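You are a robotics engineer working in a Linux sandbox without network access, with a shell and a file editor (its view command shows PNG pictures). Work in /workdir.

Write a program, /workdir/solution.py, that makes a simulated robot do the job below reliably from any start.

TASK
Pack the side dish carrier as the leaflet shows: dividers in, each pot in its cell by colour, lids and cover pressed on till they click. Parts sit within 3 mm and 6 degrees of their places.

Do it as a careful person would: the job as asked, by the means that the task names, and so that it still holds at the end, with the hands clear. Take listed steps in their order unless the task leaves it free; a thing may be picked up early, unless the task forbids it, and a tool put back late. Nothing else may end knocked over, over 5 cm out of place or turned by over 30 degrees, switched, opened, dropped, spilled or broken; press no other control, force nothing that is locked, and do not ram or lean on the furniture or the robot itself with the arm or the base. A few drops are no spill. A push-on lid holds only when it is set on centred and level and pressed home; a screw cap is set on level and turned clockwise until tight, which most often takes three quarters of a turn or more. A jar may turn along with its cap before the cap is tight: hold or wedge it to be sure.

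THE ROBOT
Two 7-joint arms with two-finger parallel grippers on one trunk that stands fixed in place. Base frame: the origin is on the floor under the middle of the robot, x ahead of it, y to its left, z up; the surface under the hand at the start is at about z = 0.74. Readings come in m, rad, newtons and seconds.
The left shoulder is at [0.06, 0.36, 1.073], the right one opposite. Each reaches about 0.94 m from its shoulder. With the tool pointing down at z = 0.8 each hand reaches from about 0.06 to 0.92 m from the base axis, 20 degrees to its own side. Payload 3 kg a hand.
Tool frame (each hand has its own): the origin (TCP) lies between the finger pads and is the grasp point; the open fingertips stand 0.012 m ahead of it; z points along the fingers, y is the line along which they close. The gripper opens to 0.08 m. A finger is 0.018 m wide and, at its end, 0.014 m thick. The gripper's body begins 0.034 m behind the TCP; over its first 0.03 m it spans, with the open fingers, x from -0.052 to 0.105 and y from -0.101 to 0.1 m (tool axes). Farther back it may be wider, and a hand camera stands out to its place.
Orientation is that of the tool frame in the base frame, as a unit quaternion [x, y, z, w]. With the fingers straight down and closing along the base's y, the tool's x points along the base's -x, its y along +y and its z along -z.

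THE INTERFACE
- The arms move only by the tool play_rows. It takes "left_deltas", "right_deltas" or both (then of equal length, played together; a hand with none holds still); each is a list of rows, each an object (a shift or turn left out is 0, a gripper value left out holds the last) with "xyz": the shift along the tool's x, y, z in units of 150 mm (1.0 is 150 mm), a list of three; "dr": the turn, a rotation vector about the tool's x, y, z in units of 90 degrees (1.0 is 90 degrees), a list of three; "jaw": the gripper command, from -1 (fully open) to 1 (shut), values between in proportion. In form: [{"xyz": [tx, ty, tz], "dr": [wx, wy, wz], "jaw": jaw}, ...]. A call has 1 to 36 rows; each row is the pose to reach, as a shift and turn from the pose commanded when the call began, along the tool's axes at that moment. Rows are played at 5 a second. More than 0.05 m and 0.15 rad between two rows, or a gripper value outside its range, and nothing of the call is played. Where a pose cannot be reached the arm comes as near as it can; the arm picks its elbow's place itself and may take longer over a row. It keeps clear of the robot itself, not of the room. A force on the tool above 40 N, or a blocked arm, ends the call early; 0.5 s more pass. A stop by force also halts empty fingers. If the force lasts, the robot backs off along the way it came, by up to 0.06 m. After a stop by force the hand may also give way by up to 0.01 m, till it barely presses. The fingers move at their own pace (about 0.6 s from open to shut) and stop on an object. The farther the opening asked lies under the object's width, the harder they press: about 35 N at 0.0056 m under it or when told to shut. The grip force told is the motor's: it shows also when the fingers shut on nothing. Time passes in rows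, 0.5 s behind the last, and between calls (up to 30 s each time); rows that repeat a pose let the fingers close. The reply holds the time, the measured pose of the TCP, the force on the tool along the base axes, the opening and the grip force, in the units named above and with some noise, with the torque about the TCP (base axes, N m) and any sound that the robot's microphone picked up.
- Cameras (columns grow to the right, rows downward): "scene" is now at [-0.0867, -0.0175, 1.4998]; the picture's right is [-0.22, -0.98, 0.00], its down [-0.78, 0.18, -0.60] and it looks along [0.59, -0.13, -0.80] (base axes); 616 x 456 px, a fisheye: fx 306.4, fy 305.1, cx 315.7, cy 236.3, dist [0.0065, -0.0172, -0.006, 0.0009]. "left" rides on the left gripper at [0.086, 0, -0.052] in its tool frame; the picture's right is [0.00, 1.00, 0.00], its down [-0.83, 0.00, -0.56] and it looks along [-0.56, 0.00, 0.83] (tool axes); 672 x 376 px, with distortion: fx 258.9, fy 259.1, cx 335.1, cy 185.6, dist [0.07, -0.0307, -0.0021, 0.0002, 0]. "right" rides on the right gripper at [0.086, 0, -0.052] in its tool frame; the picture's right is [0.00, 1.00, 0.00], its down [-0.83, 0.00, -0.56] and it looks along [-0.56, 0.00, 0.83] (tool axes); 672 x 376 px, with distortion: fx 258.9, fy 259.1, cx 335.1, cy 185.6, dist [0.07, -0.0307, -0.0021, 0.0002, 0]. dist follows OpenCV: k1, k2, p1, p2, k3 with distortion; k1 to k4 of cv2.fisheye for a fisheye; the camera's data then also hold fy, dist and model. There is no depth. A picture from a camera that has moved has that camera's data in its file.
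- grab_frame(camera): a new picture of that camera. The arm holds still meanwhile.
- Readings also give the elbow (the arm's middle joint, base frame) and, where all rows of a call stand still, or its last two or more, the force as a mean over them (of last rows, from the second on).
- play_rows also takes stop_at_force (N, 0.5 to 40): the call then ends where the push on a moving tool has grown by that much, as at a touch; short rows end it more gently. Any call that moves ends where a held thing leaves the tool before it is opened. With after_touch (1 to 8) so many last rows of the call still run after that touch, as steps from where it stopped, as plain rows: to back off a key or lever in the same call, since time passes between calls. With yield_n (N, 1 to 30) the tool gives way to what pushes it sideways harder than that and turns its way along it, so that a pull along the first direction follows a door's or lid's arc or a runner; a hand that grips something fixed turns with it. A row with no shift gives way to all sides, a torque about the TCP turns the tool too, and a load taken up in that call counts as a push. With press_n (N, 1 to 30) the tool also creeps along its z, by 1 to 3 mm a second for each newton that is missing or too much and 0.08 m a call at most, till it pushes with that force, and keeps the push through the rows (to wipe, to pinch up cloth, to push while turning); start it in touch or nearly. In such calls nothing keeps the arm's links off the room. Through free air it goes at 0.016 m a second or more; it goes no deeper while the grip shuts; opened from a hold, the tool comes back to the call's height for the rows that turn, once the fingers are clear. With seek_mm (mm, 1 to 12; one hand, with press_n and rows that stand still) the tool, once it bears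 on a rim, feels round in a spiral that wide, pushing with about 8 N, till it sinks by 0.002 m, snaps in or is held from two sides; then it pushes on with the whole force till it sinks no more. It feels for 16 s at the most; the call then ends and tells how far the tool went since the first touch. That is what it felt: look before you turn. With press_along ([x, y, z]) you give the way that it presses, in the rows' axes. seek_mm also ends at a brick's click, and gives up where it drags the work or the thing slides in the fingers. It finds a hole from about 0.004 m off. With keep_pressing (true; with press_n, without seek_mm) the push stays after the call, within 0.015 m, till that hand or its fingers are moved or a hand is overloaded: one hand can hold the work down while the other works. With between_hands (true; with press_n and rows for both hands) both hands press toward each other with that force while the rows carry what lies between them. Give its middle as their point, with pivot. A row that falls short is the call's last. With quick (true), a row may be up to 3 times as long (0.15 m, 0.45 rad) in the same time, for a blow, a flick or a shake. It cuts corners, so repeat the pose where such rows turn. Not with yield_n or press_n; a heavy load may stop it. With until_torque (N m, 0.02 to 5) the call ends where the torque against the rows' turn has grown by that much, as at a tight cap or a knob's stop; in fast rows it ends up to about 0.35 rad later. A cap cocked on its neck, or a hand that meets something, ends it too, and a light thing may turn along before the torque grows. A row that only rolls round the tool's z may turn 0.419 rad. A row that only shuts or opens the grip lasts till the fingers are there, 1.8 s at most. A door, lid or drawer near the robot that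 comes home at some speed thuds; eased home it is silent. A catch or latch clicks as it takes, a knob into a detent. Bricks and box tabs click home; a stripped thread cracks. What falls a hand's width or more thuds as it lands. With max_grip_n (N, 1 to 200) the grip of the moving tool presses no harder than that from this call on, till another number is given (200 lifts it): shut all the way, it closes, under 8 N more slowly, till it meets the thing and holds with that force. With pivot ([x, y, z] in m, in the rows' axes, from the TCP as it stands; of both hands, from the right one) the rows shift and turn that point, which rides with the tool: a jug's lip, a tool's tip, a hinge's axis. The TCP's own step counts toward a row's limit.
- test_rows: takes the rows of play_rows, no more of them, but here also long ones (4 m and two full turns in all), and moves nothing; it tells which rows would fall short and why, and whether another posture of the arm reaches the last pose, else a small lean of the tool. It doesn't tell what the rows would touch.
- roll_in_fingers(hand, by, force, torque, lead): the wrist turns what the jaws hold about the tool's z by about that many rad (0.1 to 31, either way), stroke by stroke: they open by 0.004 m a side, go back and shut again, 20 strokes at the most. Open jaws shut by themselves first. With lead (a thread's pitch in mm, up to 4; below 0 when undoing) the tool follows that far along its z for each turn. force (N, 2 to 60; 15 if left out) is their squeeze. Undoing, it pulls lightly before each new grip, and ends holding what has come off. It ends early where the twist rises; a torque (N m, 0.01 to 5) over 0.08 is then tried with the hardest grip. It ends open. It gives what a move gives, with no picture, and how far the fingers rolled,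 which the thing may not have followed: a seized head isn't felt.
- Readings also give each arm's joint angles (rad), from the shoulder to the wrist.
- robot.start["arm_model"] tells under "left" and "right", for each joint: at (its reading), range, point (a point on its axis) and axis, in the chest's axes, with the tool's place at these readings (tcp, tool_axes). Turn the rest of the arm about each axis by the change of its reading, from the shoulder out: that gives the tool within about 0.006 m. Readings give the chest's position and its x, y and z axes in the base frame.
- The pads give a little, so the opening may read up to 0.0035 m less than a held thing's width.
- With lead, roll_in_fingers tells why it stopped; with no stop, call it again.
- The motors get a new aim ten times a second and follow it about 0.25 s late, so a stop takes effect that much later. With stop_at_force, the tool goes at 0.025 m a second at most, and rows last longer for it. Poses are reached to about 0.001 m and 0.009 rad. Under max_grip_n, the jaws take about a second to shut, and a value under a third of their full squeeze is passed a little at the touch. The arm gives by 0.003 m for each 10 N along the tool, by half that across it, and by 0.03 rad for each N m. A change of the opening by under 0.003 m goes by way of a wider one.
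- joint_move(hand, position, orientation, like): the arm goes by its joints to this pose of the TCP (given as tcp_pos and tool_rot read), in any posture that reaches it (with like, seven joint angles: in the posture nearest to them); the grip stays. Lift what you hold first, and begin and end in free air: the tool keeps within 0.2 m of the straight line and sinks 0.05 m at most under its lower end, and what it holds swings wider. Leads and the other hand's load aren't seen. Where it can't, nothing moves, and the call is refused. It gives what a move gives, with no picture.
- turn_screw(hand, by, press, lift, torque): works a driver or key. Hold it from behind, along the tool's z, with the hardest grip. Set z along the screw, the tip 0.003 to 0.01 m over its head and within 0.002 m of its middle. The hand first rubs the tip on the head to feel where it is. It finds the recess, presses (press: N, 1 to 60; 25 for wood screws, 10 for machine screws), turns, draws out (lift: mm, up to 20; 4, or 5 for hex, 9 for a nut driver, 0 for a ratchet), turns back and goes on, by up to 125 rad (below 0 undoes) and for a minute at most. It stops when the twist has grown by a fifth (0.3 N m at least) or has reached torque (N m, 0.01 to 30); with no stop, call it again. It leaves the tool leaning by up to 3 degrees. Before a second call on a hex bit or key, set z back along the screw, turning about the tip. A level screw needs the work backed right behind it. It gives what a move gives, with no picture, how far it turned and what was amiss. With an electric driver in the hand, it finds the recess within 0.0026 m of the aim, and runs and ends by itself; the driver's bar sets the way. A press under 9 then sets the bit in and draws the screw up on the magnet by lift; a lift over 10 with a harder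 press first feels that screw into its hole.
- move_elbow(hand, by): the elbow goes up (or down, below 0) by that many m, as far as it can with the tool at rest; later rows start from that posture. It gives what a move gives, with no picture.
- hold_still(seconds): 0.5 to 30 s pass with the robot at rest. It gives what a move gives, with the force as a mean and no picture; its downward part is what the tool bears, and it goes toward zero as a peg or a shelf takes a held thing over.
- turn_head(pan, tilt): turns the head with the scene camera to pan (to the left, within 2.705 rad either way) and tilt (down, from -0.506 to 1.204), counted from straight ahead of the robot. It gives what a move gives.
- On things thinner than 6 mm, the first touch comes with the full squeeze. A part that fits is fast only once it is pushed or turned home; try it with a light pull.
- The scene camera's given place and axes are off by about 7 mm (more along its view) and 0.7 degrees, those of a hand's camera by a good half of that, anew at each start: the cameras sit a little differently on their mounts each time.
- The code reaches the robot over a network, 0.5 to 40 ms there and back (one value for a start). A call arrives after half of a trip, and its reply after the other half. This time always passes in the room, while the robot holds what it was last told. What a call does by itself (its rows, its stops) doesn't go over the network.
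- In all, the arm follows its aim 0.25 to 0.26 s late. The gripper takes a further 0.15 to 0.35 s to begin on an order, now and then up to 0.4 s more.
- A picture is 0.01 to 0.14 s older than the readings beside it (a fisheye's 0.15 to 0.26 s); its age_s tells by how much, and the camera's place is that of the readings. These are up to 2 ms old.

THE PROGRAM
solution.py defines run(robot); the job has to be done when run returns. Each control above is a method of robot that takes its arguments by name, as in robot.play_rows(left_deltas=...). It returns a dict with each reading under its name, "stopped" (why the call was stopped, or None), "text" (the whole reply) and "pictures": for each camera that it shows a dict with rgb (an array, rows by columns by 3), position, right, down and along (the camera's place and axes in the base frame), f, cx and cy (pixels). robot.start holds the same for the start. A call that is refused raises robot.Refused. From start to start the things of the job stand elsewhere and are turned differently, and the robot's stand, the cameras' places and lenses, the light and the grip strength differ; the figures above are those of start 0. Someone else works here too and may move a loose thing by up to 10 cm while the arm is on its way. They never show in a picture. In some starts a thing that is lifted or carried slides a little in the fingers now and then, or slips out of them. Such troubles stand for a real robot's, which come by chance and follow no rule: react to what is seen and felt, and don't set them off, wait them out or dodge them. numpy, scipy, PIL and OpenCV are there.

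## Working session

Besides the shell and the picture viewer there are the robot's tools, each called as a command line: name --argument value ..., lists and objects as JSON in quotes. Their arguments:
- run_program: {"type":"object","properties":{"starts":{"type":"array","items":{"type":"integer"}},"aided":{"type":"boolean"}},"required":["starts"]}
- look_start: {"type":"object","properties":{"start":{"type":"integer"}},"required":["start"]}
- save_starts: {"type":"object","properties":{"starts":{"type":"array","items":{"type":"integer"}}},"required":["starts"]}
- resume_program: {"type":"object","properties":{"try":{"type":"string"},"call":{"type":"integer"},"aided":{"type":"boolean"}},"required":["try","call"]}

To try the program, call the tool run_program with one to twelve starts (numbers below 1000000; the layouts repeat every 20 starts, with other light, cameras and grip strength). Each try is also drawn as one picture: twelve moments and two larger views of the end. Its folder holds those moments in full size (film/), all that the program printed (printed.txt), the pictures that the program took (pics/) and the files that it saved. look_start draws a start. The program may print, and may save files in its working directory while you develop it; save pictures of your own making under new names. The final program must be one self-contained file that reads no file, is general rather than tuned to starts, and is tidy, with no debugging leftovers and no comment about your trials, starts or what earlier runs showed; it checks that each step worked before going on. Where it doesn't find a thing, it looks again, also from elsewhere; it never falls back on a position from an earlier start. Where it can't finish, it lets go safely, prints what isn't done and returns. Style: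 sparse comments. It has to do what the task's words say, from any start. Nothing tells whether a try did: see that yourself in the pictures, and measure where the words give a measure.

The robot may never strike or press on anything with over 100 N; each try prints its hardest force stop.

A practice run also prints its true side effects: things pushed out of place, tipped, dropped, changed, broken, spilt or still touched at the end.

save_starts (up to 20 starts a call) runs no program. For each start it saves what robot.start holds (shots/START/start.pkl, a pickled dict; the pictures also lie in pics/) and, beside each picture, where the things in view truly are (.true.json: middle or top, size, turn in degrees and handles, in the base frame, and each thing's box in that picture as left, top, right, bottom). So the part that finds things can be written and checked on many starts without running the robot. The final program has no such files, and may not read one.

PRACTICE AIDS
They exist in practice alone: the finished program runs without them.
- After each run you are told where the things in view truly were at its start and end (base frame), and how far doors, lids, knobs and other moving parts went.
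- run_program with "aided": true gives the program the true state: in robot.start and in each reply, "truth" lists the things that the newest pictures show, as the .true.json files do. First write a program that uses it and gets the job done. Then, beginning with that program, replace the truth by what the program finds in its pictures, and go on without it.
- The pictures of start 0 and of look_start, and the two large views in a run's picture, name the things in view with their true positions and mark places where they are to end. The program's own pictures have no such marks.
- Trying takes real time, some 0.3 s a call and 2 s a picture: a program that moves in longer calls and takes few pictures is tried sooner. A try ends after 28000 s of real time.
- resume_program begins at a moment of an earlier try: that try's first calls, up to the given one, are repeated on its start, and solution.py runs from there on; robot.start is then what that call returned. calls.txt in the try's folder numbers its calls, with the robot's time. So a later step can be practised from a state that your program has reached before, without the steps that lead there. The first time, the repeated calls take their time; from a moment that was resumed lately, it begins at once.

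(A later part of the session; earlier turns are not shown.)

```bash
cd /workdir; cat runs/004_start0/printed.txt | cut -c1-150
```

```text
l move [0.45 0.42 1.02] err [-1.5 -2.1 -0.4] [-4. -2. -2.] F [-0.5, -0.3, -0.2] w 0.0801 None t 2.0
r move [ 0.5087 -0.119   1.0215] err [-3.3 -1.5 -0.4] [ 2. -3. -0.] F [1.0, 0.2, 0.6] w 0.0802 None t 3.7
r    hold [ 0.5087 -0.119   1.0215] err [-2.8 -1.4 -0.8] [ 2. -1. -0.] F [-0.6, 0.3, 1.1] w 0.0802 None t 5.2
r move [ 0.4103 -0.119   0.9461] err [ 2.3 -0.4 -1.3] [-2.  2.  4.] F [-0.1, 0.1, 0.7] w 0.0802 None t 6.6
r    hold [ 0.4103 -0.119   0.9461] err [ 1.9 -0.4 -1.6] [-4.  4.  4.] F [-0.5, 0.7, 0.3] w 0.0802 None t 8.1
r move [ 0.4691 -0.1436  0.9402] err [ 0.2  0.7 -0.2] [5. 3. 3.] F [0.3, -0.1, 0.2] w 0.0802 None t 10.1
r    hold [ 0.4691 -0.1436  0.9402] err [ 0.1  0.8 -0.3] [5. 2. 0.] F [0.5, 0.1, 0.0] w 0.0802 None t 11.6
r move [ 0.493  -0.0956  0.9418] err [0.6 0.3 0.9] [-3. -1. -2.] F [-0.9, -0.3, 0.4] w 0.0802 None t 13.6
r    hold [ 0.493  -0.0956  0.9418] err [0.5 0.4 1.4] [-2. -3. -4.] F [-0.1, -0.8, 0.5] w 0.0802 None t 15.1
r move [ 0.493  -0.1342  0.8469] err [ 0.7 -0.   0.8] [ 0.  0. -2.] F [0.2, 0.0, 0.2] w 0.0802 None t 16.4
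r    hold [ 0.493  -0.1342  0.8469] err [ 1.2 -0.3  0.9] [ 3. -0. -5.] F [0.2, 0.3, 0.7] w 0.0802 None t 18.0
r move [ 0.5234 -0.1062  0.9404] err [-0.2  0.9  0.8] [ 4.  1. -1.] F [0.7, -1.3, -0.2] w 0.0802 None t 20.7
r    hold [ 0.5234 -0.1062  0.9404] err [-0.4  0.9  0.7] [2. 0. 1.] F [0.3, 0.0, -0.1] w 0.0802 None t 22.2
r move [ 0.456  -0.0809  0.9358] err [1.3 0.5 1.3] [ 1. -0. -3.] F [0.7, 0.7, 0.6] w 0.0802 None t 24.8
r    hold [ 0.456  -0.0809  0.9358] err [1.2 0.4 1.1] [-1.  0.  2.] F [1.0, 0.5, -0.2] w 0.0802 None t 26.3
r move [ 0.5104 -0.1285  0.8648] err [-0.8 -2.8  0.6] [-2. -1.  1.] F [0.3, 0.0, -0.6] w 0.0802 None t 27.8
r    hold [ 0.5104 -0.1285  0.8648] err [-1.1 -2.4  0.9] [-3. -2.  1.] F [-0.3, -0.1, 0.1] w 0.0802 None t 29.3
r move [ 0.3825 -0.119   0.8713] err [ 0.9  0.1 -0.7] [-0. -1.  2.] F [0.1, 0.5, 0.0] w 0.0802 None t 31.6
r    hold [ 0.3825 -0.119   0.8713] err [ 1.4  0.  -0.9] [-2. -1.  2.] F [-0.3, 0.1, -1.2] w 0.0802 None t 33.1
r move [ 0.5973 -0.11    0.9561] err [1.8 1.2 0.9] [0. 6. 4.] F [-0.4, 0.7, 0.7] w 0.04 None t 34.9
r    hold [ 0.5973 -0.11    0.9561] err [1.8 1.2 1. ] [0. 0. 4.] F [0.2, -0.2, -0.1] w 0.04 None t 36.4
r move [ 0.6302 -0.1612  0.9396] err [ 0.8 -1.1 -0.4] [-3.  1.  3.] F [-0.6, 0.6, 0.3] w 0.0161 None t 38.4
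r    hold [ 0.6302 -0.1612  0.9396] err [ 0.9 -1.5 -0.4] [-2. -1. -1.] F [-0.2, -0.2, 0.5] w 0.0161 None t 39.9
r move [ 0.6734 -0.1642  0.9148] err [0.4 0.2 0.2] [4. 4. 5.] F [0.1, -0.5, -0.8] w 0.0 None t 41.7
r    hold [ 0.6734 -0.1642  0.9148] err [ 0.4 -0.1 -0.1] [4. 1. 0.] F [-0.8, 0.7, 0.3] w 0.0 None t 43.2
r move [ 0.6118 -0.0633  0.9561] err [ 0.3 -1.2  1.4] [-4.  1. -3.] F [0.4, -0.7, 0.5] w 0.0796 None t 47.0
r    hold [ 0.6118 -0.0633  0.9561] err [ 0.3 -0.5  0.9] [-3.  3. -1.] F [-0.2, -0.3, 0.1] w 0.0796 None t 48.5
r move [ 0.5715 -0.44    1.0117] err [ 1.3 -2.9 -0.5] [ 4. -5. -1.] F [-0.6, 0.1, 0.0] w 0.0796 None t 51.1
r    hold [ 0.5715 -0.44    1.0117] err [ 1.7 -2.5 -0.8] [-1. -5. -4.] F [0.1, 0.3, -0.1] w 0.0796 None t 52.6
r move [ 0.5123 -0.44    0.93  ] err [ 0.5 -0.6  0.9] [-6. -2. -6.] F [-0.5, -0.7, 0.0] w 0.0796 None t 54.0
r    hold [ 0.5123 -0.44    0.93  ] err [ 0.4 -0.5  0.6] [-6.  0. -4.] F [0.1, 0.3, 0.6] w 0.0796 None t 55.5
r move [ 0.5302 -0.4908  0.9548] err [ 1.2  0.3 -0.9] [ 2. -3.  5.] F [0.3, 0.1, 0.5] w 0.0796 None t 58.0
r    hold [ 0.5302 -0.4908  0.9548] err [ 1.4  0.1 -1. ] [ 2. -3.  1.] F [0.2, 0.7, -0.4] w 0.0796 None t 59.5
r move [ 0.5907 -0.529   0.9317] err [ 0.4  1.  -0.2] [ 4. -2. -0.] F [0.0, 0.1, 1.2] w 0.0796 None t 61.5
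r    hold [ 0.5907 -0.529   0.9317] err [ 0.3  0.8 -0.3] [ 3. -3. -5.] F [0.1, 0.2, 0.1] w 0.0796 None t 63.0
r move [ 0.4376 -0.4875  0.9097] err [-0.6 -0.3  0.2] [ 2. -0. -3.] F [0.8, -0.5, 0.2] w 0.0796 None t 66.2
r    hold [ 0.4376 -0.4875  0.9097] err [-0.8 -0.4  0.4] [ 2. -1.  2.] F [0.3, -1.3, -0.1] w 0.0796 None t 67.7
r move [ 0.5118 -0.3649  0.9409] err [-1.2 -1.5 -0.4] [-3. -2. -2.] F [0.3, -0.4, 0.1] w 0.0796 None t 70.7
r    hold [ 0.5118 -0.3649  0.9409] err [-1.1 -1.5 -0.8] [-3. -5.  3.] F [-0.5, -0.8, -0.5] w 0.0796 None t 72.2
r move [ 0.45 -0.35  1.  ] err [0.2 0.1 1.2] [2. 0. 2.] F [-0.5, -0.6, -0.5] w 0.0796 None t 74.6
r move [ 0.4359 -0.298   0.8184] err [-1.4 -0.8 -0.1] [-2.  1.  2.] F [0.0, 0.1, 0.6] w 0.0796 None t 76.1
r    hold [ 0.4359 -0.298   0.8184] err [-1.6 -0.9  0.1] [-2.  1.  0.] F [0.2, 0.4, -0.5] w 0.0796 None t 77.6
r move [ 0.3622 -0.2778  0.8227] err [ 0.7 -0.  -0.5] [ 0. -1. -1.] F [-0.1, -0.4, 0.0] w 0.0796 None t 81.1
r    hold [ 0.3622 -0.2778  0.8227] err [ 0.8 -0.3 -0.7] [-1.  3. -1.] F [-0.2, 0.4, -0.2] w 0.0796 None t 82.6
r move [ 0.4 -0.3  1. ] err [ -24.8   14.2 -116.4] [  97. -384.  311.] F [0.6, 0.3, 0.5] w 0.0796 None t 84.9
r move [ 0.45 -0.45  1.  ] err [  16.7   37.8 -101.2] [  99. -380.  315.] F [0.3, -0.3, -0.8] w 0.0796 None t 86.2
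l move [0.5457 0.1    1.0315] err [-1.4  2.3  0.8] [ 2.  1. -0.] F [-0.7, 0.0, 0.4] w 0.0801 None t 88.6
l    hold [0.5457 0.1    1.0315] err [-1.1  1.8  0.6] [0. 1. 0.] F [0.5, 0.6, 1.3] w 0.0801 None t 90.1
l move [0.4473 0.1    0.9561] err [0.7 0.  1.6] [-2.  0.  2.] F [0.6, 0.2, 0.2] w 0.0801 None t 91.5
l    hold [0.4473 0.1    0.9561] err [ 0.6 -0.4  1.6] [-2.  2. -2.] F [0.1, -0.7, 0.4] w 0.0801 None t 93.0
l move [0.5061 0.1246 0.9502] err [0.3 0.4 0.2] [ 4.  5. -3.] F [0.5, -0.8, -0.8] w 0.0801 None t 95.0
l    hold [0.5061 0.1246 0.9502] err [0.  0.3 0.3] [4. 3. 0.] F [0.0, -0.4, 0.0] w 0.0801 None t 96.5
l move [0.5299 0.1842 0.9009] err [-0.3  0.4 -0.1] [ 2. -3. -3.] F [0.0, 0.0, -1.2] w 0.0801 None t 98.4
l    hold [0.5299 0.1842 0.9009] err [-0.4  0.4  0.1] [ 5. -3. -1.] F [-0.5, -0.2, 0.2] w 0.0801 None t 100.0
l move [0.492  0.0609 0.9148] err [-0.9  0.4 -0.3] [3. 3. 3.] F [-0.9, 0.2, 0.4] w 0.0801 None t 104.3
l    hold [0.492  0.0609 0.9148] err [-0.3  0.6 -0.6] [ 3.  3. -3.] F [-0.6, -0.1, -0.2] w 0.0801 None t 105.8
l move [ 0.5145 -0.119   0.9617] err [ 0.6 -0.7  0.9] [ 5. -1. -3.] F [0.1, 1.0, -0.6] w 0.0801 None t 108.0
l    hold [ 0.5145 -0.119   0.9617] err [ 0.6 -1.1  1. ] [ 4. -1. -1.] F [-0.1, -0.5, -0.3] w 0.0801 None t 109.5
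l move [ 0.455  -0.0799  0.9048] err [-0.9  1.8  1.2] [-4.  2. -6.] F [0.1, 0.1, -0.3] w 0.0801 None t 111.7
l    hold [ 0.455  -0.0799  0.9048] err [-0.8  1.7  1.1] [-3.  3. -4.] F [0.2, -1.0, 0.0] w 0.0801 None t 113.2
l move [ 0.4929 -0.0085  0.8713] err [ 0.9  0.7 -0.5] [-2. -2.  1.] F [-0.6, 0.0, 0.5] w 0.0801 None t 115.3
l    hold [ 0.4929 -0.0085  0.8713] err [ 0.5  0.2 -0.1] [-0. -1.  2.] F [0.3, -1.1, -1.1] w 0.0801 None t 116.8
l move [0.5  0.05 1.  ] err [ 2.   1.6 -0.8] [ 5. -4. -3.] F [-0.4, -0.3, -0.5] w 0.0801 None t 118.2
r move [ 0.5  -0.17  1.  ] err [-74.8  17.  -74.2] [ 101. -392.  320.] F [-0.9, -0.1, -0.2] w 0.0796 None t 120.7
r move [ 0.5  -0.15  1.  ] err [-81.4  14.7 -75.4] [ 100. -389.  323.] F [-0.4, 0.2, -0.2] w 0.0203 None t 123.9
```

```bash
cd /workdir; cat > dev/a1.py <<'E'
import pickle,numpy as np
from scipy.spatial.transform import Rotation as Rot
np.set_printoptions(suppress=True,linewidth=200)
L=pickle.load(open('runs/004_start0/log.pkl','rb'))
st=pickle.load(open('shots/0/start.pkl','rb'))
C0=np.array([[0,1,0],[-0.8271,0,-0.5622],[-0.5622,0,0.8271]]).T
def fk(h,q):
    m=st['arm_model'][h]; p=np.array(m['tcp']); R=np.array(m['tool_axes']).T
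    for i in range(6,-1,-1):
        Q=Rot.from_rotvec(np.array(m['axis'][i])*(q[i]-m['at'][i])).as_matrix(); c=np.array(m['point'][i])
        p=Q@(p-c)+c; R=Q@R
    return p+st['chest position'],R
for i,(h,p,r) in enumerate(L):
    R=Rot.from_quat(r[h+'_tool_rot']).as_matrix(); t=np.array(r[h+'_tcp_pos'])
    C=np.array([p['right'],p['down'],p['along']]).T
    fp,fR=fk(h,r[h+'_joint angles'])
    print(i,h[0],np.round(R.T@(p['position']-t)*1000,1),np.round(Rot.from_matrix(R.T@C@C0.T).as_rotvec()*1000,1),'fk',np.round((fp-t)*1000,1),np.round(Rot.from_matrix(fR.T@C@C0.T).as_rotvec()*1000,1),r[h+'_joint angles'])
E
python3 dev/a1.py
```

```text
0 r [ 85.3   0.3 -51.2] [-1.9 -0.7 -1.1] fk [-0.4  0.3 -0.3] [-1.8 -1.1  0.4] [0.236, 0.204, 0.192, 1.906, 0.166, 1.494, 0.38]
1 r [ 85.8   0.2 -50.8] [-1.8 -0.3  0. ] fk [-0.4  0.1 -0.5] [-0.4 -1.3 -2.5] [0.318, -0.159, 0.288, 2.613, 0.072, 0.688, 0.545]
2 r [ 85.6  -0.3 -51. ] [ 0.1 -1.   0.6] fk [-0.   0.5  0.9] [-0.7  0.6 -0.5] [0.29, 0.038, 0.215, 2.356, -0.075, 0.939, -0.244]
3 r [ 85.8  -0.7 -50.9] [ 0.4 -1.1 -0.5] fk [0.2 0.1 0.3] [-0.6 -1.   0.2] [0.398, 0.234, 0.288, 2.101, -0.482, 1.199, -0.611]
4 r [ 86.5  -1.  -51.1] [-0.1  0.8 -0.4] fk [-0.2  0.1 -0.3] [ 0.  -0.8  0.4] [0.161, 0.251, 0.298, 2.435, -0.159, 0.471, -0.974]
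5 r [ 85.3  -0.2 -51.6] [-1.1 -0.  -1. ] fk [ 0.  -0.2 -0.1] [-0.6 -1.  -1.4] [0.333, 0.426, 0.171, 1.794, -0.012, 1.475, 0.112]
6 r [ 85.6   0.3 -51.1] [-0.3  0.9  0.1] fk [-0.  -0.5 -0.3] [-1.1 -0.3 -1.4] [0.442, 0.03, 0.148, 2.414, 0.143, 0.723, 1.281]
7 r [ 85.5   0.1 -50.8] [-0.6 -0.3  0.8] fk [-0.8  0.7 -0.1] [-1.9 -0.5  1.3] [0.278, 0.326, 0.113, 2.19, 0.339, 0.915, 0.641]
8 r [ 86.    0.6 -50.9] [-1.3  1.3  1.6] fk [ 0.3  0.3 -0. ] [-0.9  0.1  0.5] [0.513, -0.012, 0.023, 2.751, -1.307, 0.208, 1.801]
9 r [ 85.8   0.2 -51. ] [-1.5  0.6  0.4] fk [ 0.4 -0.4 -0.2] [-0.8  0.  -2.3] [0.405, 0.271, 0.031, 2.021, -0.01, 0.85, 0.44]
10 r [ 85.7  -0.2 -50.9] [-0.3  0.6 -0.6] fk [-0.7  0.8 -0.7] [ 1.  -1.5  0.5] [0.241, 0.325, 0.098, 1.995, -0.045, 0.826, -0.436]
11 r [ 86.1  -0.8 -50.9] [-1.   0.2 -0.4] fk [-0.3  0.8 -0.4] [ 0.3 -0.9  1.2] [0.14, 0.476, 0.185, 1.836, -0.108, 0.841, -1.075]
12 r [ 86.    0.3 -50.7] [-2.  -0.6 -0.8] fk [-0.5  0.6 -0.1] [-0.7  0.4  1.9] [0.552, 0.358, -0.063, 1.89, 0.026, 0.897, 1.075]
13 r [ 85.1   0.1 -51.4] [-1.6 -0.1 -1.6] fk [-0.2  0.2  0.1] [-0.4 -0.2  1. ] [0.12, 0.286, -0.281, 1.817, 0.0, 1.539, -0.168]
14 r [ 85.7   0.1 -51.1] [-1.9  0.2  0.2] fk [-0.2  0.4  0.1] [-0.4 -0.3  1.2] [0.117, -0.035, -0.293, 2.519, -0.024, 0.656, -0.154]
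15 r [ 85.6  -0.3 -50.9] [ 0.5 -1.   0.4] fk [ 0.   0.2 -0.1] [ 0.6 -1.  -1. ] [0.075, -0.003, -0.346, 2.407, 0.003, 0.735, -1.473]
16 r [ 86.7  -0.7 -50.9] [-0.  -0.9  0.1] fk [0.3 0.3 0.1] [-0.5 -0.9 -0.3] [-0.099, 0.325, -0.284, 1.995, 0.342, 1.079, -2.574]
17 r [ 86.3   0.3 -50.6] [-0.1  0.7  1.6] fk [0.2 0.3 0. ] [ 0.4 -0.1  0.1] [-0.031, -0.188, -0.26, 2.82, 1.189, 0.288, -1.817]
18 r [ 86.1   0.6 -51.1] [ 0.6  1.7 -0.4] fk [0.3 0.1 0.5] [-0.4  1.7  0.3] [-1.037, -0.22, 1.089, 2.606, 0.017, 0.552, 1.133]
19 r [ 85.1   0.1 -51.2] [-1.1  1.4 -0.3] fk [ 0.1  0.6 -0.4] [-0.4  0.2  1.9] [-0.55, 0.236, 0.658, 2.58, -0.175, 0.684, 0.267]
20 r [ 86.5   0.1 -50.7] [ 0.  -0.3  0.9] fk [0.1 0.2 0.1] [-0.5 -0.1  1.2] [-1.703, 0.855, 1.227, 2.913, -2.587, 0.45, 1.375]
21 l [ 86.3   0.3 -52.5] [-0.4 -0.4 -0.5] fk [-0.4 -0.5 -0.2] [ 0.4 -0.5 -2.4] [0.278, 0.326, 0.159, 1.702, 0.155, 1.576, 0.403]
22 l [ 86.3   0.3 -52.5] [-1.2  0.4 -1.2] fk [-0.2 -0.1  0.3] [-1.5  0.8 -0.9] [0.367, -0.072, 0.225, 2.475, 0.028, 0.737, 0.569]
23 l [ 86.4   0.5 -52.5] [-0.7  0.3  0.4] fk [ 0.2 -0.1  0.1] [-1.   0.9 -0.1] [0.318, 0.134, 0.188, 2.199, -0.099, 1.009, -0.232]
24 l [ 86.8   0.2 -52.4] [-0.4  0.5  0.2] fk [-0.2 -0.2  0. ] [ 0.6  0.1 -1.5] [0.117, 0.126, 0.215, 2.431, 0.307, 0.541, -1.503]
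25 l [ 86.1   0.2 -52.6] [ 1.4  0.1 -0.4] fk [-0.6  0.2 -0.5] [ 0.7 -0.6  0.3] [0.532, 0.168, 0.073, 2.304, -0.019, 0.674, 1.417]
26 l [ 86.2   0.3 -52.6] [-0.9 -0.6 -0.8] fk [0.7 0.9 0.2] [-0.3  1.5  1.6] [0.518, 0.724, 0.284, 1.29, 0.148, 1.518, 0.735]
27 l [ 86.2   0.4 -52.5] [-0.1  0.5 -0.8] fk [-0.4 -0.5  0.5] [ 0.2  1.1 -1. ] [0.504, 0.361, 0.344, 2.065, -0.171, 0.742, 0.15]
28 l [ 86.4   0.2 -52.3] [ 0.1  0.1 -0.8] fk [-0.6  0.5 -0.8] [-1.9 -0.5  0.3] [-0.101, 0.44, 0.754, 2.32, 0.141, 0.271, -1.129]
29 l [ 86.    0.4 -52.4] [-1.   1.  -0.3] fk [0.5 0.7 0.2] [1.4 1.2 2.1] [-1.098, 0.681, 1.604, 2.48, 0.456, 0.319, -1.609]
30 l [ 86.    0.7 -52.2] [ 1.1 -0.3  1.4] fk [-0.3 -0.4  0.2] [-0.6  1.1  0.6] [-1.096, 0.681, 1.604, 2.48, 0.456, 0.319, -1.609]
```

```bash
cd /workdir; cat > dev/ba.py <<'E'
import pickle,numpy as np,cv2,sys
from scipy.spatial.transform import Rotation as Rot
from scipy.optimize import least_squares
np.set_printoptions(suppress=True,linewidth=200,precision=2)
def K(p): return np.array([[p['f'],0,p['cx']],[0,p['fy'],p['cy']],[0,0,1]])
def feats(p):
    g=cv2.cvtColor(p['rgb'],cv2.COLOR_RGB2GRAY)
    m=np.full(g.shape,255,np.uint8); m[262:,60:610]=0
    k,d=cv2.SIFT_create(contrastThreshold=0.02,enable_precise_upscale=True).detectAndCompute(g,m)
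    uv=np.array([q.pt for q in k]); n=cv2.undistortPointsIter(uv[:,None],K(p),np.array(p['dist']),None,None,(3,50,1e-9))[:,0]
    d=np.sqrt(d/d.sum(1,keepdims=True))
    r=np.c_[n,np.ones(len(n))]
    return r/np.linalg.norm(r,axis=1,keepdims=True),d,np.array([q.size for q in k])
def pose(p,x,e=np.zeros(6)):
    C=np.array([p['right'],p['down'],p['along']]).T
    return p['position']+C@(x[:3]+e[:3])/1000, C@Rot.from_rotvec((x[3:6]+e[3:])/1000).as_matrix()
def epi(A,B,a,b):
    a=a@A[1].T;b=b@B[1].T;t=B[0]-A[0];t=t/np.linalg.norm(t)
    na=np.cross(t,a);nb=np.cross(t,b)
    return (na*b).sum(1)/np.sqrt((na**2).sum(1)+(nb**2).sum(1))*259
def calib(P,free=False,verbose=True):
    F=[feats(p) for p in P]; M=[]
    for i in range(len(P)):
        for j in range(i):
            if np.linalg.norm(P[i]['position']-P[j]['position'])<0.03: continue
            m=[a for a,b in cv2.BFMatcher().knnMatch(F[i][1],F[j][1],k=2) if a.distance<0.75*b.distance and F[i][2][a.queryIdx]<8 and F[j][2][a.trainIdx]<8]
            if len(m)<5: continue
            a=F[i][0][[q.queryIdx for q in m]];b=F[j][0][[q.trainIdx for q in m]]
            ok=abs(epi(pose(P[i],np.zeros(6)),pose(P[j],np.zeros(6)),a,b))<8
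            if ok.sum()>=8: M.append((i,j,a[ok],b[ok]))
    def res(x):
        Ps=[pose(p,x,x[6+6*i:12+6*i] if len(x)>6 else np.zeros(6)) for i,p in enumerate(P)]
        r=np.concatenate([epi(Ps[i],Ps[j],a,b) for i,j,a,b in M])
        return r
    def f(x,c):
        r=res(x)/c
        return np.r_[np.sign(r)*np.sqrt(np.log1p(r*r)),x[6:]/np.tile([.5,.5,.5,2,2,2],(len(x)-6)//6)]
    x=np.zeros(6)
    for c in (2,0.7,0.3): s=least_squares(f,x,args=(c,));x=s.x
    r=res(x)
    if verbose: print('n',len(r),'med',np.median(abs(r)),'x',x,'sd',np.sqrt(np.diag(np.linalg.inv(s.jac.T@s.jac))))
    if free:
        y=least_squares(f,np.r_[x,np.zeros(6*len(P))],args=(0.3,),max_nfev=30).x
        print('free med',np.median(abs(res(y))),y[:6]); print(y[6:].reshape(-1,6))
    return x
if __name__=='__main__':
    L=pickle.load(open('runs/004_start0/log.pkl','rb'))
    L3=pickle.load(open('runs/003_start0/log.pkl','rb'))
    calib([p for h,p,r in L if h=='right'],True)
    calib([r['pictures']['right'] for r in L3 if 'right' in r['pictures']])
    calib([p for h,p,r in L if h=='right']+[r['pictures']['right'] for r in L3 if 'right' in r['pictures']])
    calib([p for h,p,r in L if h=='left'],True)
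E
time python3 dev/ba.py
```

```text
n 490 med 0.2452478149124805 x [-0.94 -0.99  3.38 -0.06  1.89  1.54] sd [0.13 0.22 0.24 0.58 0.44 0.3 ]
free med 0.22930543219409671 [-1.19 -0.81  3.45  1.2   2.53  2.07]
[[-0.07  0.02 -0.23 -0.13 -0.44  0.69]
 [-0.21  0.11 -0.07 -0.62  1.44 -0.68]
 [-0.17  0.16  0.07  0.04  0.25  0.54]
 [ 0.07  0.11  0.07  0.15  0.18  0.15]
 [ 0.03  0.03  0.06 -0.22 -0.04 -0.01]
 [-0.07 -0.08  0.31 -0.96 -0.23 -0.2 ]
 [ 0.06 -0.11  0.17  0.43  0.31 -0.88]
 [-0.03 -0.23 -0.21 -1.26  1.08  1.19]
 [ 0.14  0.    0.   -0.17  0.7  -0.32]
 [ 0.12  0.14  0.12  0.03 -0.65  0.08]
 [ 0.08 -0.08 -0.17  1.16  0.03 -0.53]
 [ 0.08 -0.31  0.01  0.43 -0.34 -0.01]
 [ 0.08  0.08 -0.17  0.31  0.07 -0.61]
 [-0.18  0.09  0.17 -0.76 -1.07 -0.86]
 [ 0.17 -0.02 -0.16  1.72 -0.75  0.93]
 [-0.   -0.    0.   -0.    0.    0.  ]
 [-0.04  0.03 -0.03 -0.1  -0.25 -0.13]
 [-0.05  0.04  0.06 -0.06 -0.28  0.65]
 [ 0.    0.    0.    0.    0.    0.  ]
 [ 0.    0.    0.    0.    0.    0.  ]
 [ 0.    0.    0.    0.    0.    0.  ]]
n 2499 med 0.2526074254668845 x [16.34  1.71  2.48 -3.61  3.97  1.38] sd [3.73 1.62 1.01 0.24 0.29 0.14]
n 4374 med 0.24164522977447112 x [-1.33 -1.8   3.57 -2.57  2.85  1.36] sd [0.06 0.09 0.09 0.17 0.15 0.09]
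n 191 med 0.22425218801989003 x [-0.14 -4.31  0.83  1.15 -2.31 -5.08] sd [0.32 0.3  0.28 1.05 1.08 0.76]
free med 0.1907682694799696 [ 0.37 -4.92  1.06 -0.49 -2.7  -3.77]
[[ 0.07  0.05 -0.03 -0.28  0.36  0.01]
 [-0.    0.01  0.12 -0.13 -0.08  0.49]
 [-0.13 -0.26  0.1   0.7   0.57 -0.03]
 [ 0.   -0.    0.   -0.    0.   -0.  ]
 [-0.03  0.   -0.15 -0.4  -0.63  0.77]
 [-0.07 -0.05  0.01  0.13 -0.15  0.22]
 [ 0.14  0.11  0.    0.29 -0.36 -1.17]
 [ 0.12  0.13  0.07 -0.71  0.64  0.18]
 [ 0.02 -0.06 -0.18  0.53  0.42 -0.53]
 [-0.11  0.06  0.06 -0.12 -0.77  0.05]]
real	0m13.379s
user	0m19.700s
sys	0m0.635s
```

```bash
cd /workdir; python3 - <<'E'
import pickle,cv2,numpy as np
L=pickle.load(open('runs/004_start0/log.pkl','rb'))
def g(i):
    im=np.ascontiguousarray(L[i][1]['rgb'][::-1,::-1,::-1]); cv2.putText(im,str(i),(3,14),0,0.5,(0,255,255),1); return im
I=[0,3,11,13,14,15,16,17,18,20,21,26]
cv2.imwrite('dev/m.png',np.vstack([np.hstack([g(i) for i in I[k:k+3]]) for k in range(0,12,3)]))
E
```

```text
(no output)
```

View /workdir/dev/m.png

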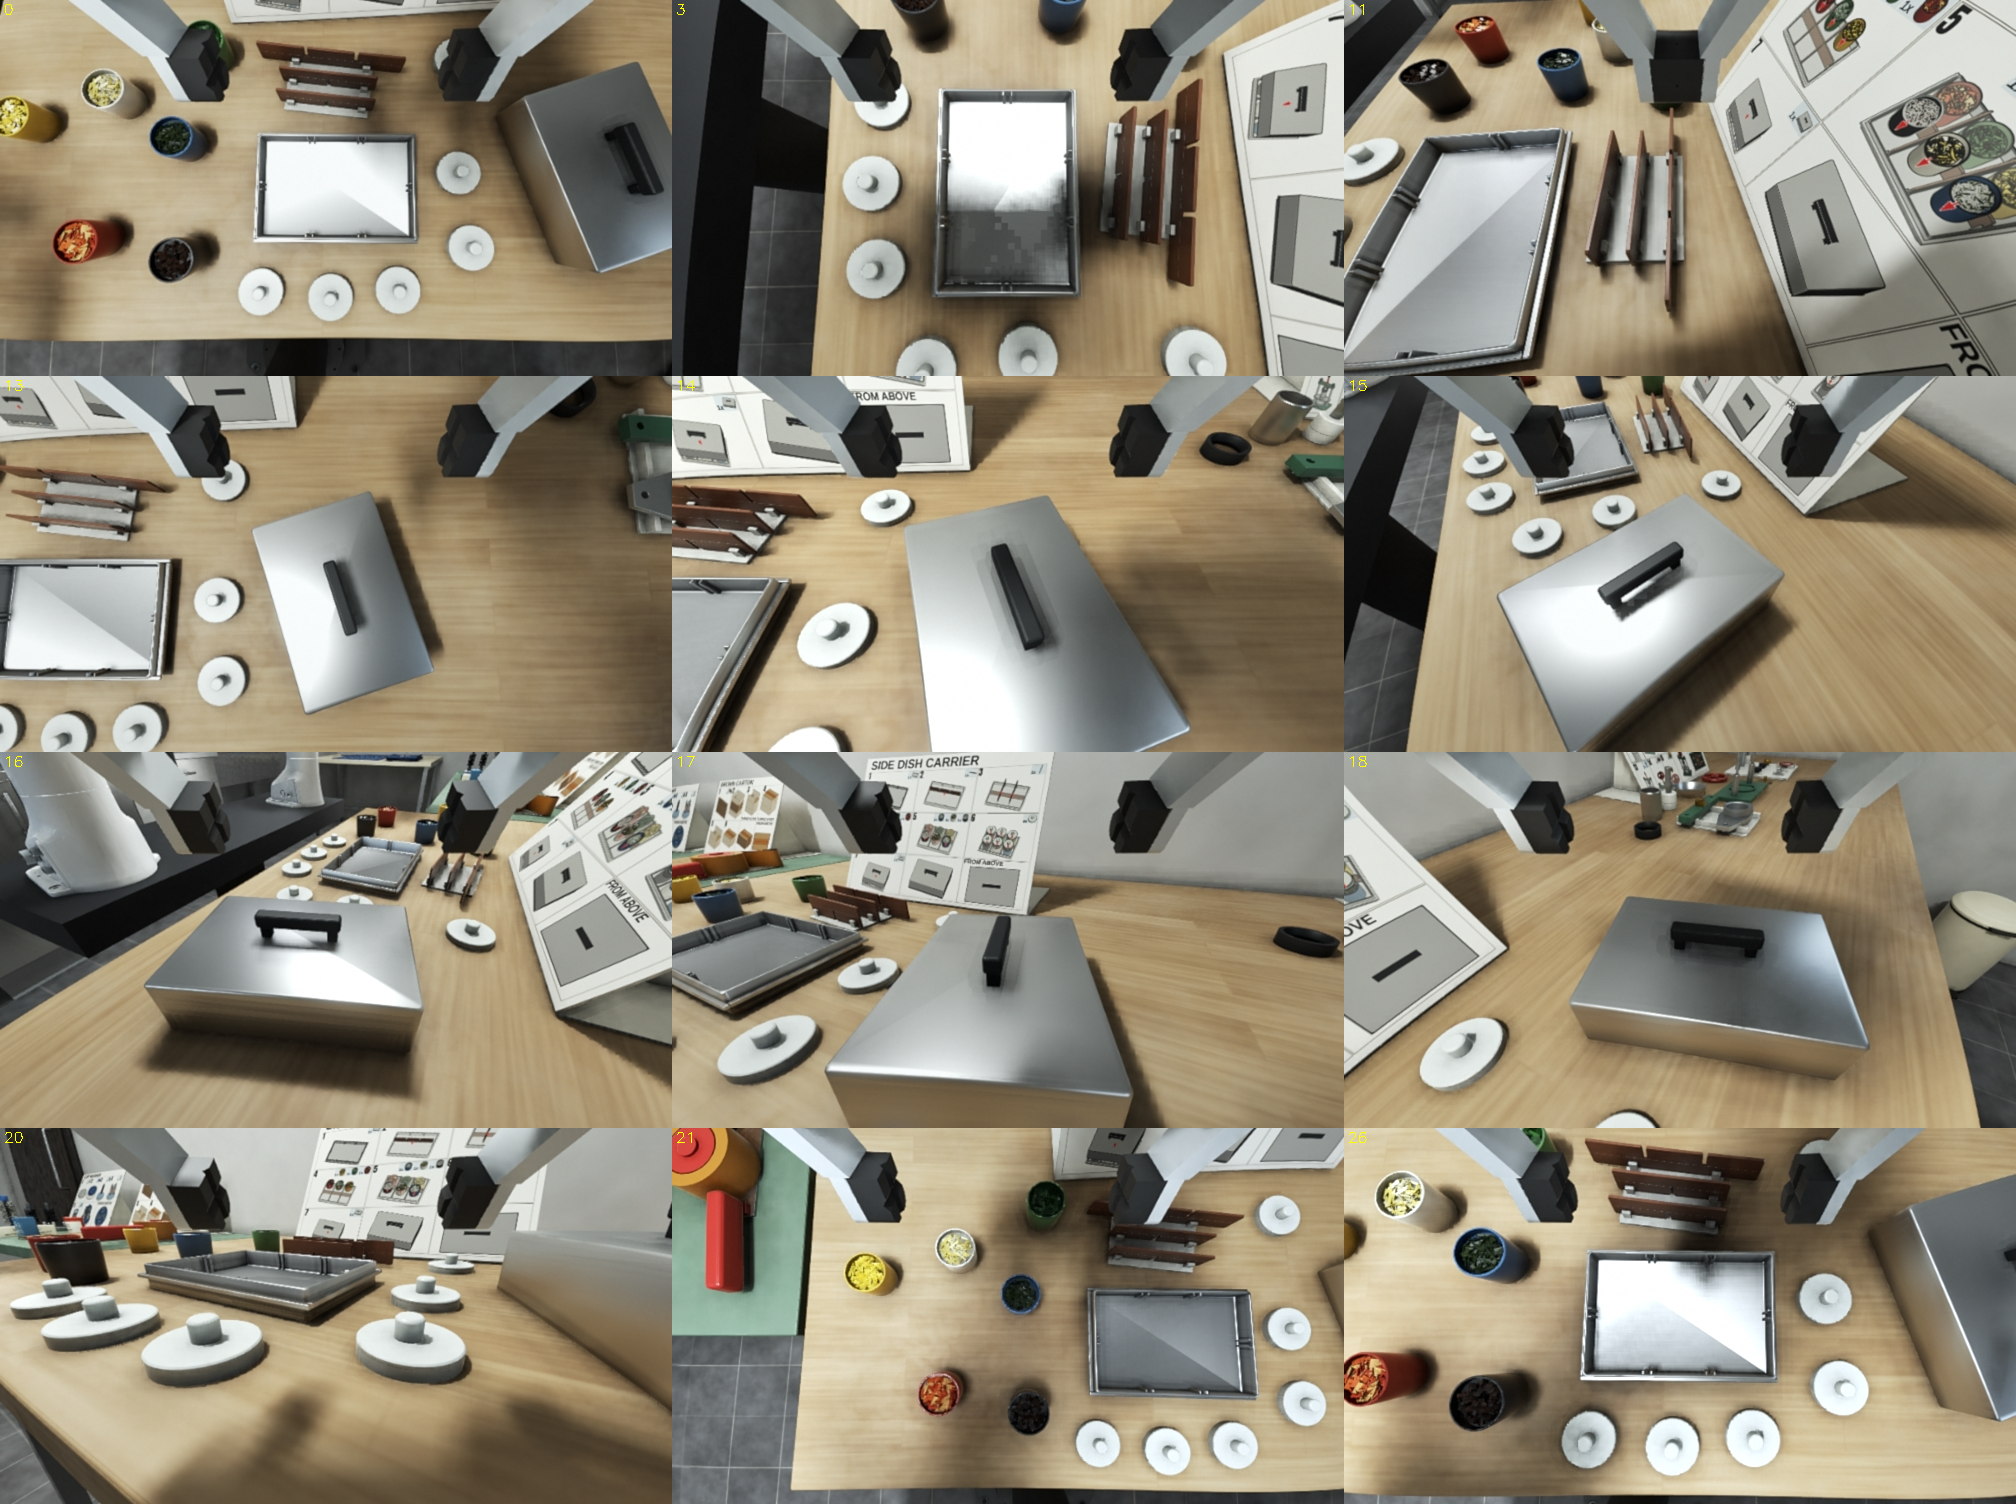

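```bash
cd /workdir; python3 - <<'E'
import pickle,cv2,numpy as np
L=pickle.load(open('runs/004_start0/log.pkl','rb'))
out=[]
for i,(x,y) in ((26,(225,10)),(1,(215,20))):
    im=L[i][1]['rgb'][::-1,::-1].astype(np.float32)[y:y+270,x:x+300]
    d=np.clip((im[...,0]-im[...,2])*2+60,0,255)
    out.append(np.hstack([im[...,::-1],np.dstack([d]*3)]))
cv2.imwrite('dev/m.png',cv2.resize(np.vstack(out),None,fx=2.6,fy=2.6,interpolation=cv2.INTER_NEAREST))
im=L[26][1]['rgb'][::-1,::-1]
print(im[118:132,330].T); print(im[240:258,330].T); print(im[170,232:252].T)
E
```

```text
[[ 74  71  68  68  86 109 103 108  92  78  70  61  51  42]
 [ 64  62  59  61  83 111 108 113  98  83  73  64  55  46]
 [ 51  48  47  52  77 108 107 114  99  83  74  64  55  47]]
[[132 114  83  50  53  77  96 142 200 193 245 252 214 133 127 137 139 142]
 [139 119  86  52  55  79 100 148 207 202 254 255 217 129 116 122 123 126]
 [141 120  86  51  54  77  99 149 210 206 255 255 214 118  97  99  99 101]]
[[159 155 155 152 148 142 142 134 148 222 164 174 105  71  70  62  53  49
   44  32]
 [140 136 136 132 128 122 123 119 141 222 168 180 112  77  75  67  56  52
   47  36]
 [110 107 107 104 101  96  97  98 129 220 171 183 114  79  76  68  58  54
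   49  39]][ WARN:0@0.046] global loadsave.cpp:1063 imwrite_ Unsupported depth image for selected encoder is fallbacked to CV_8U.
```

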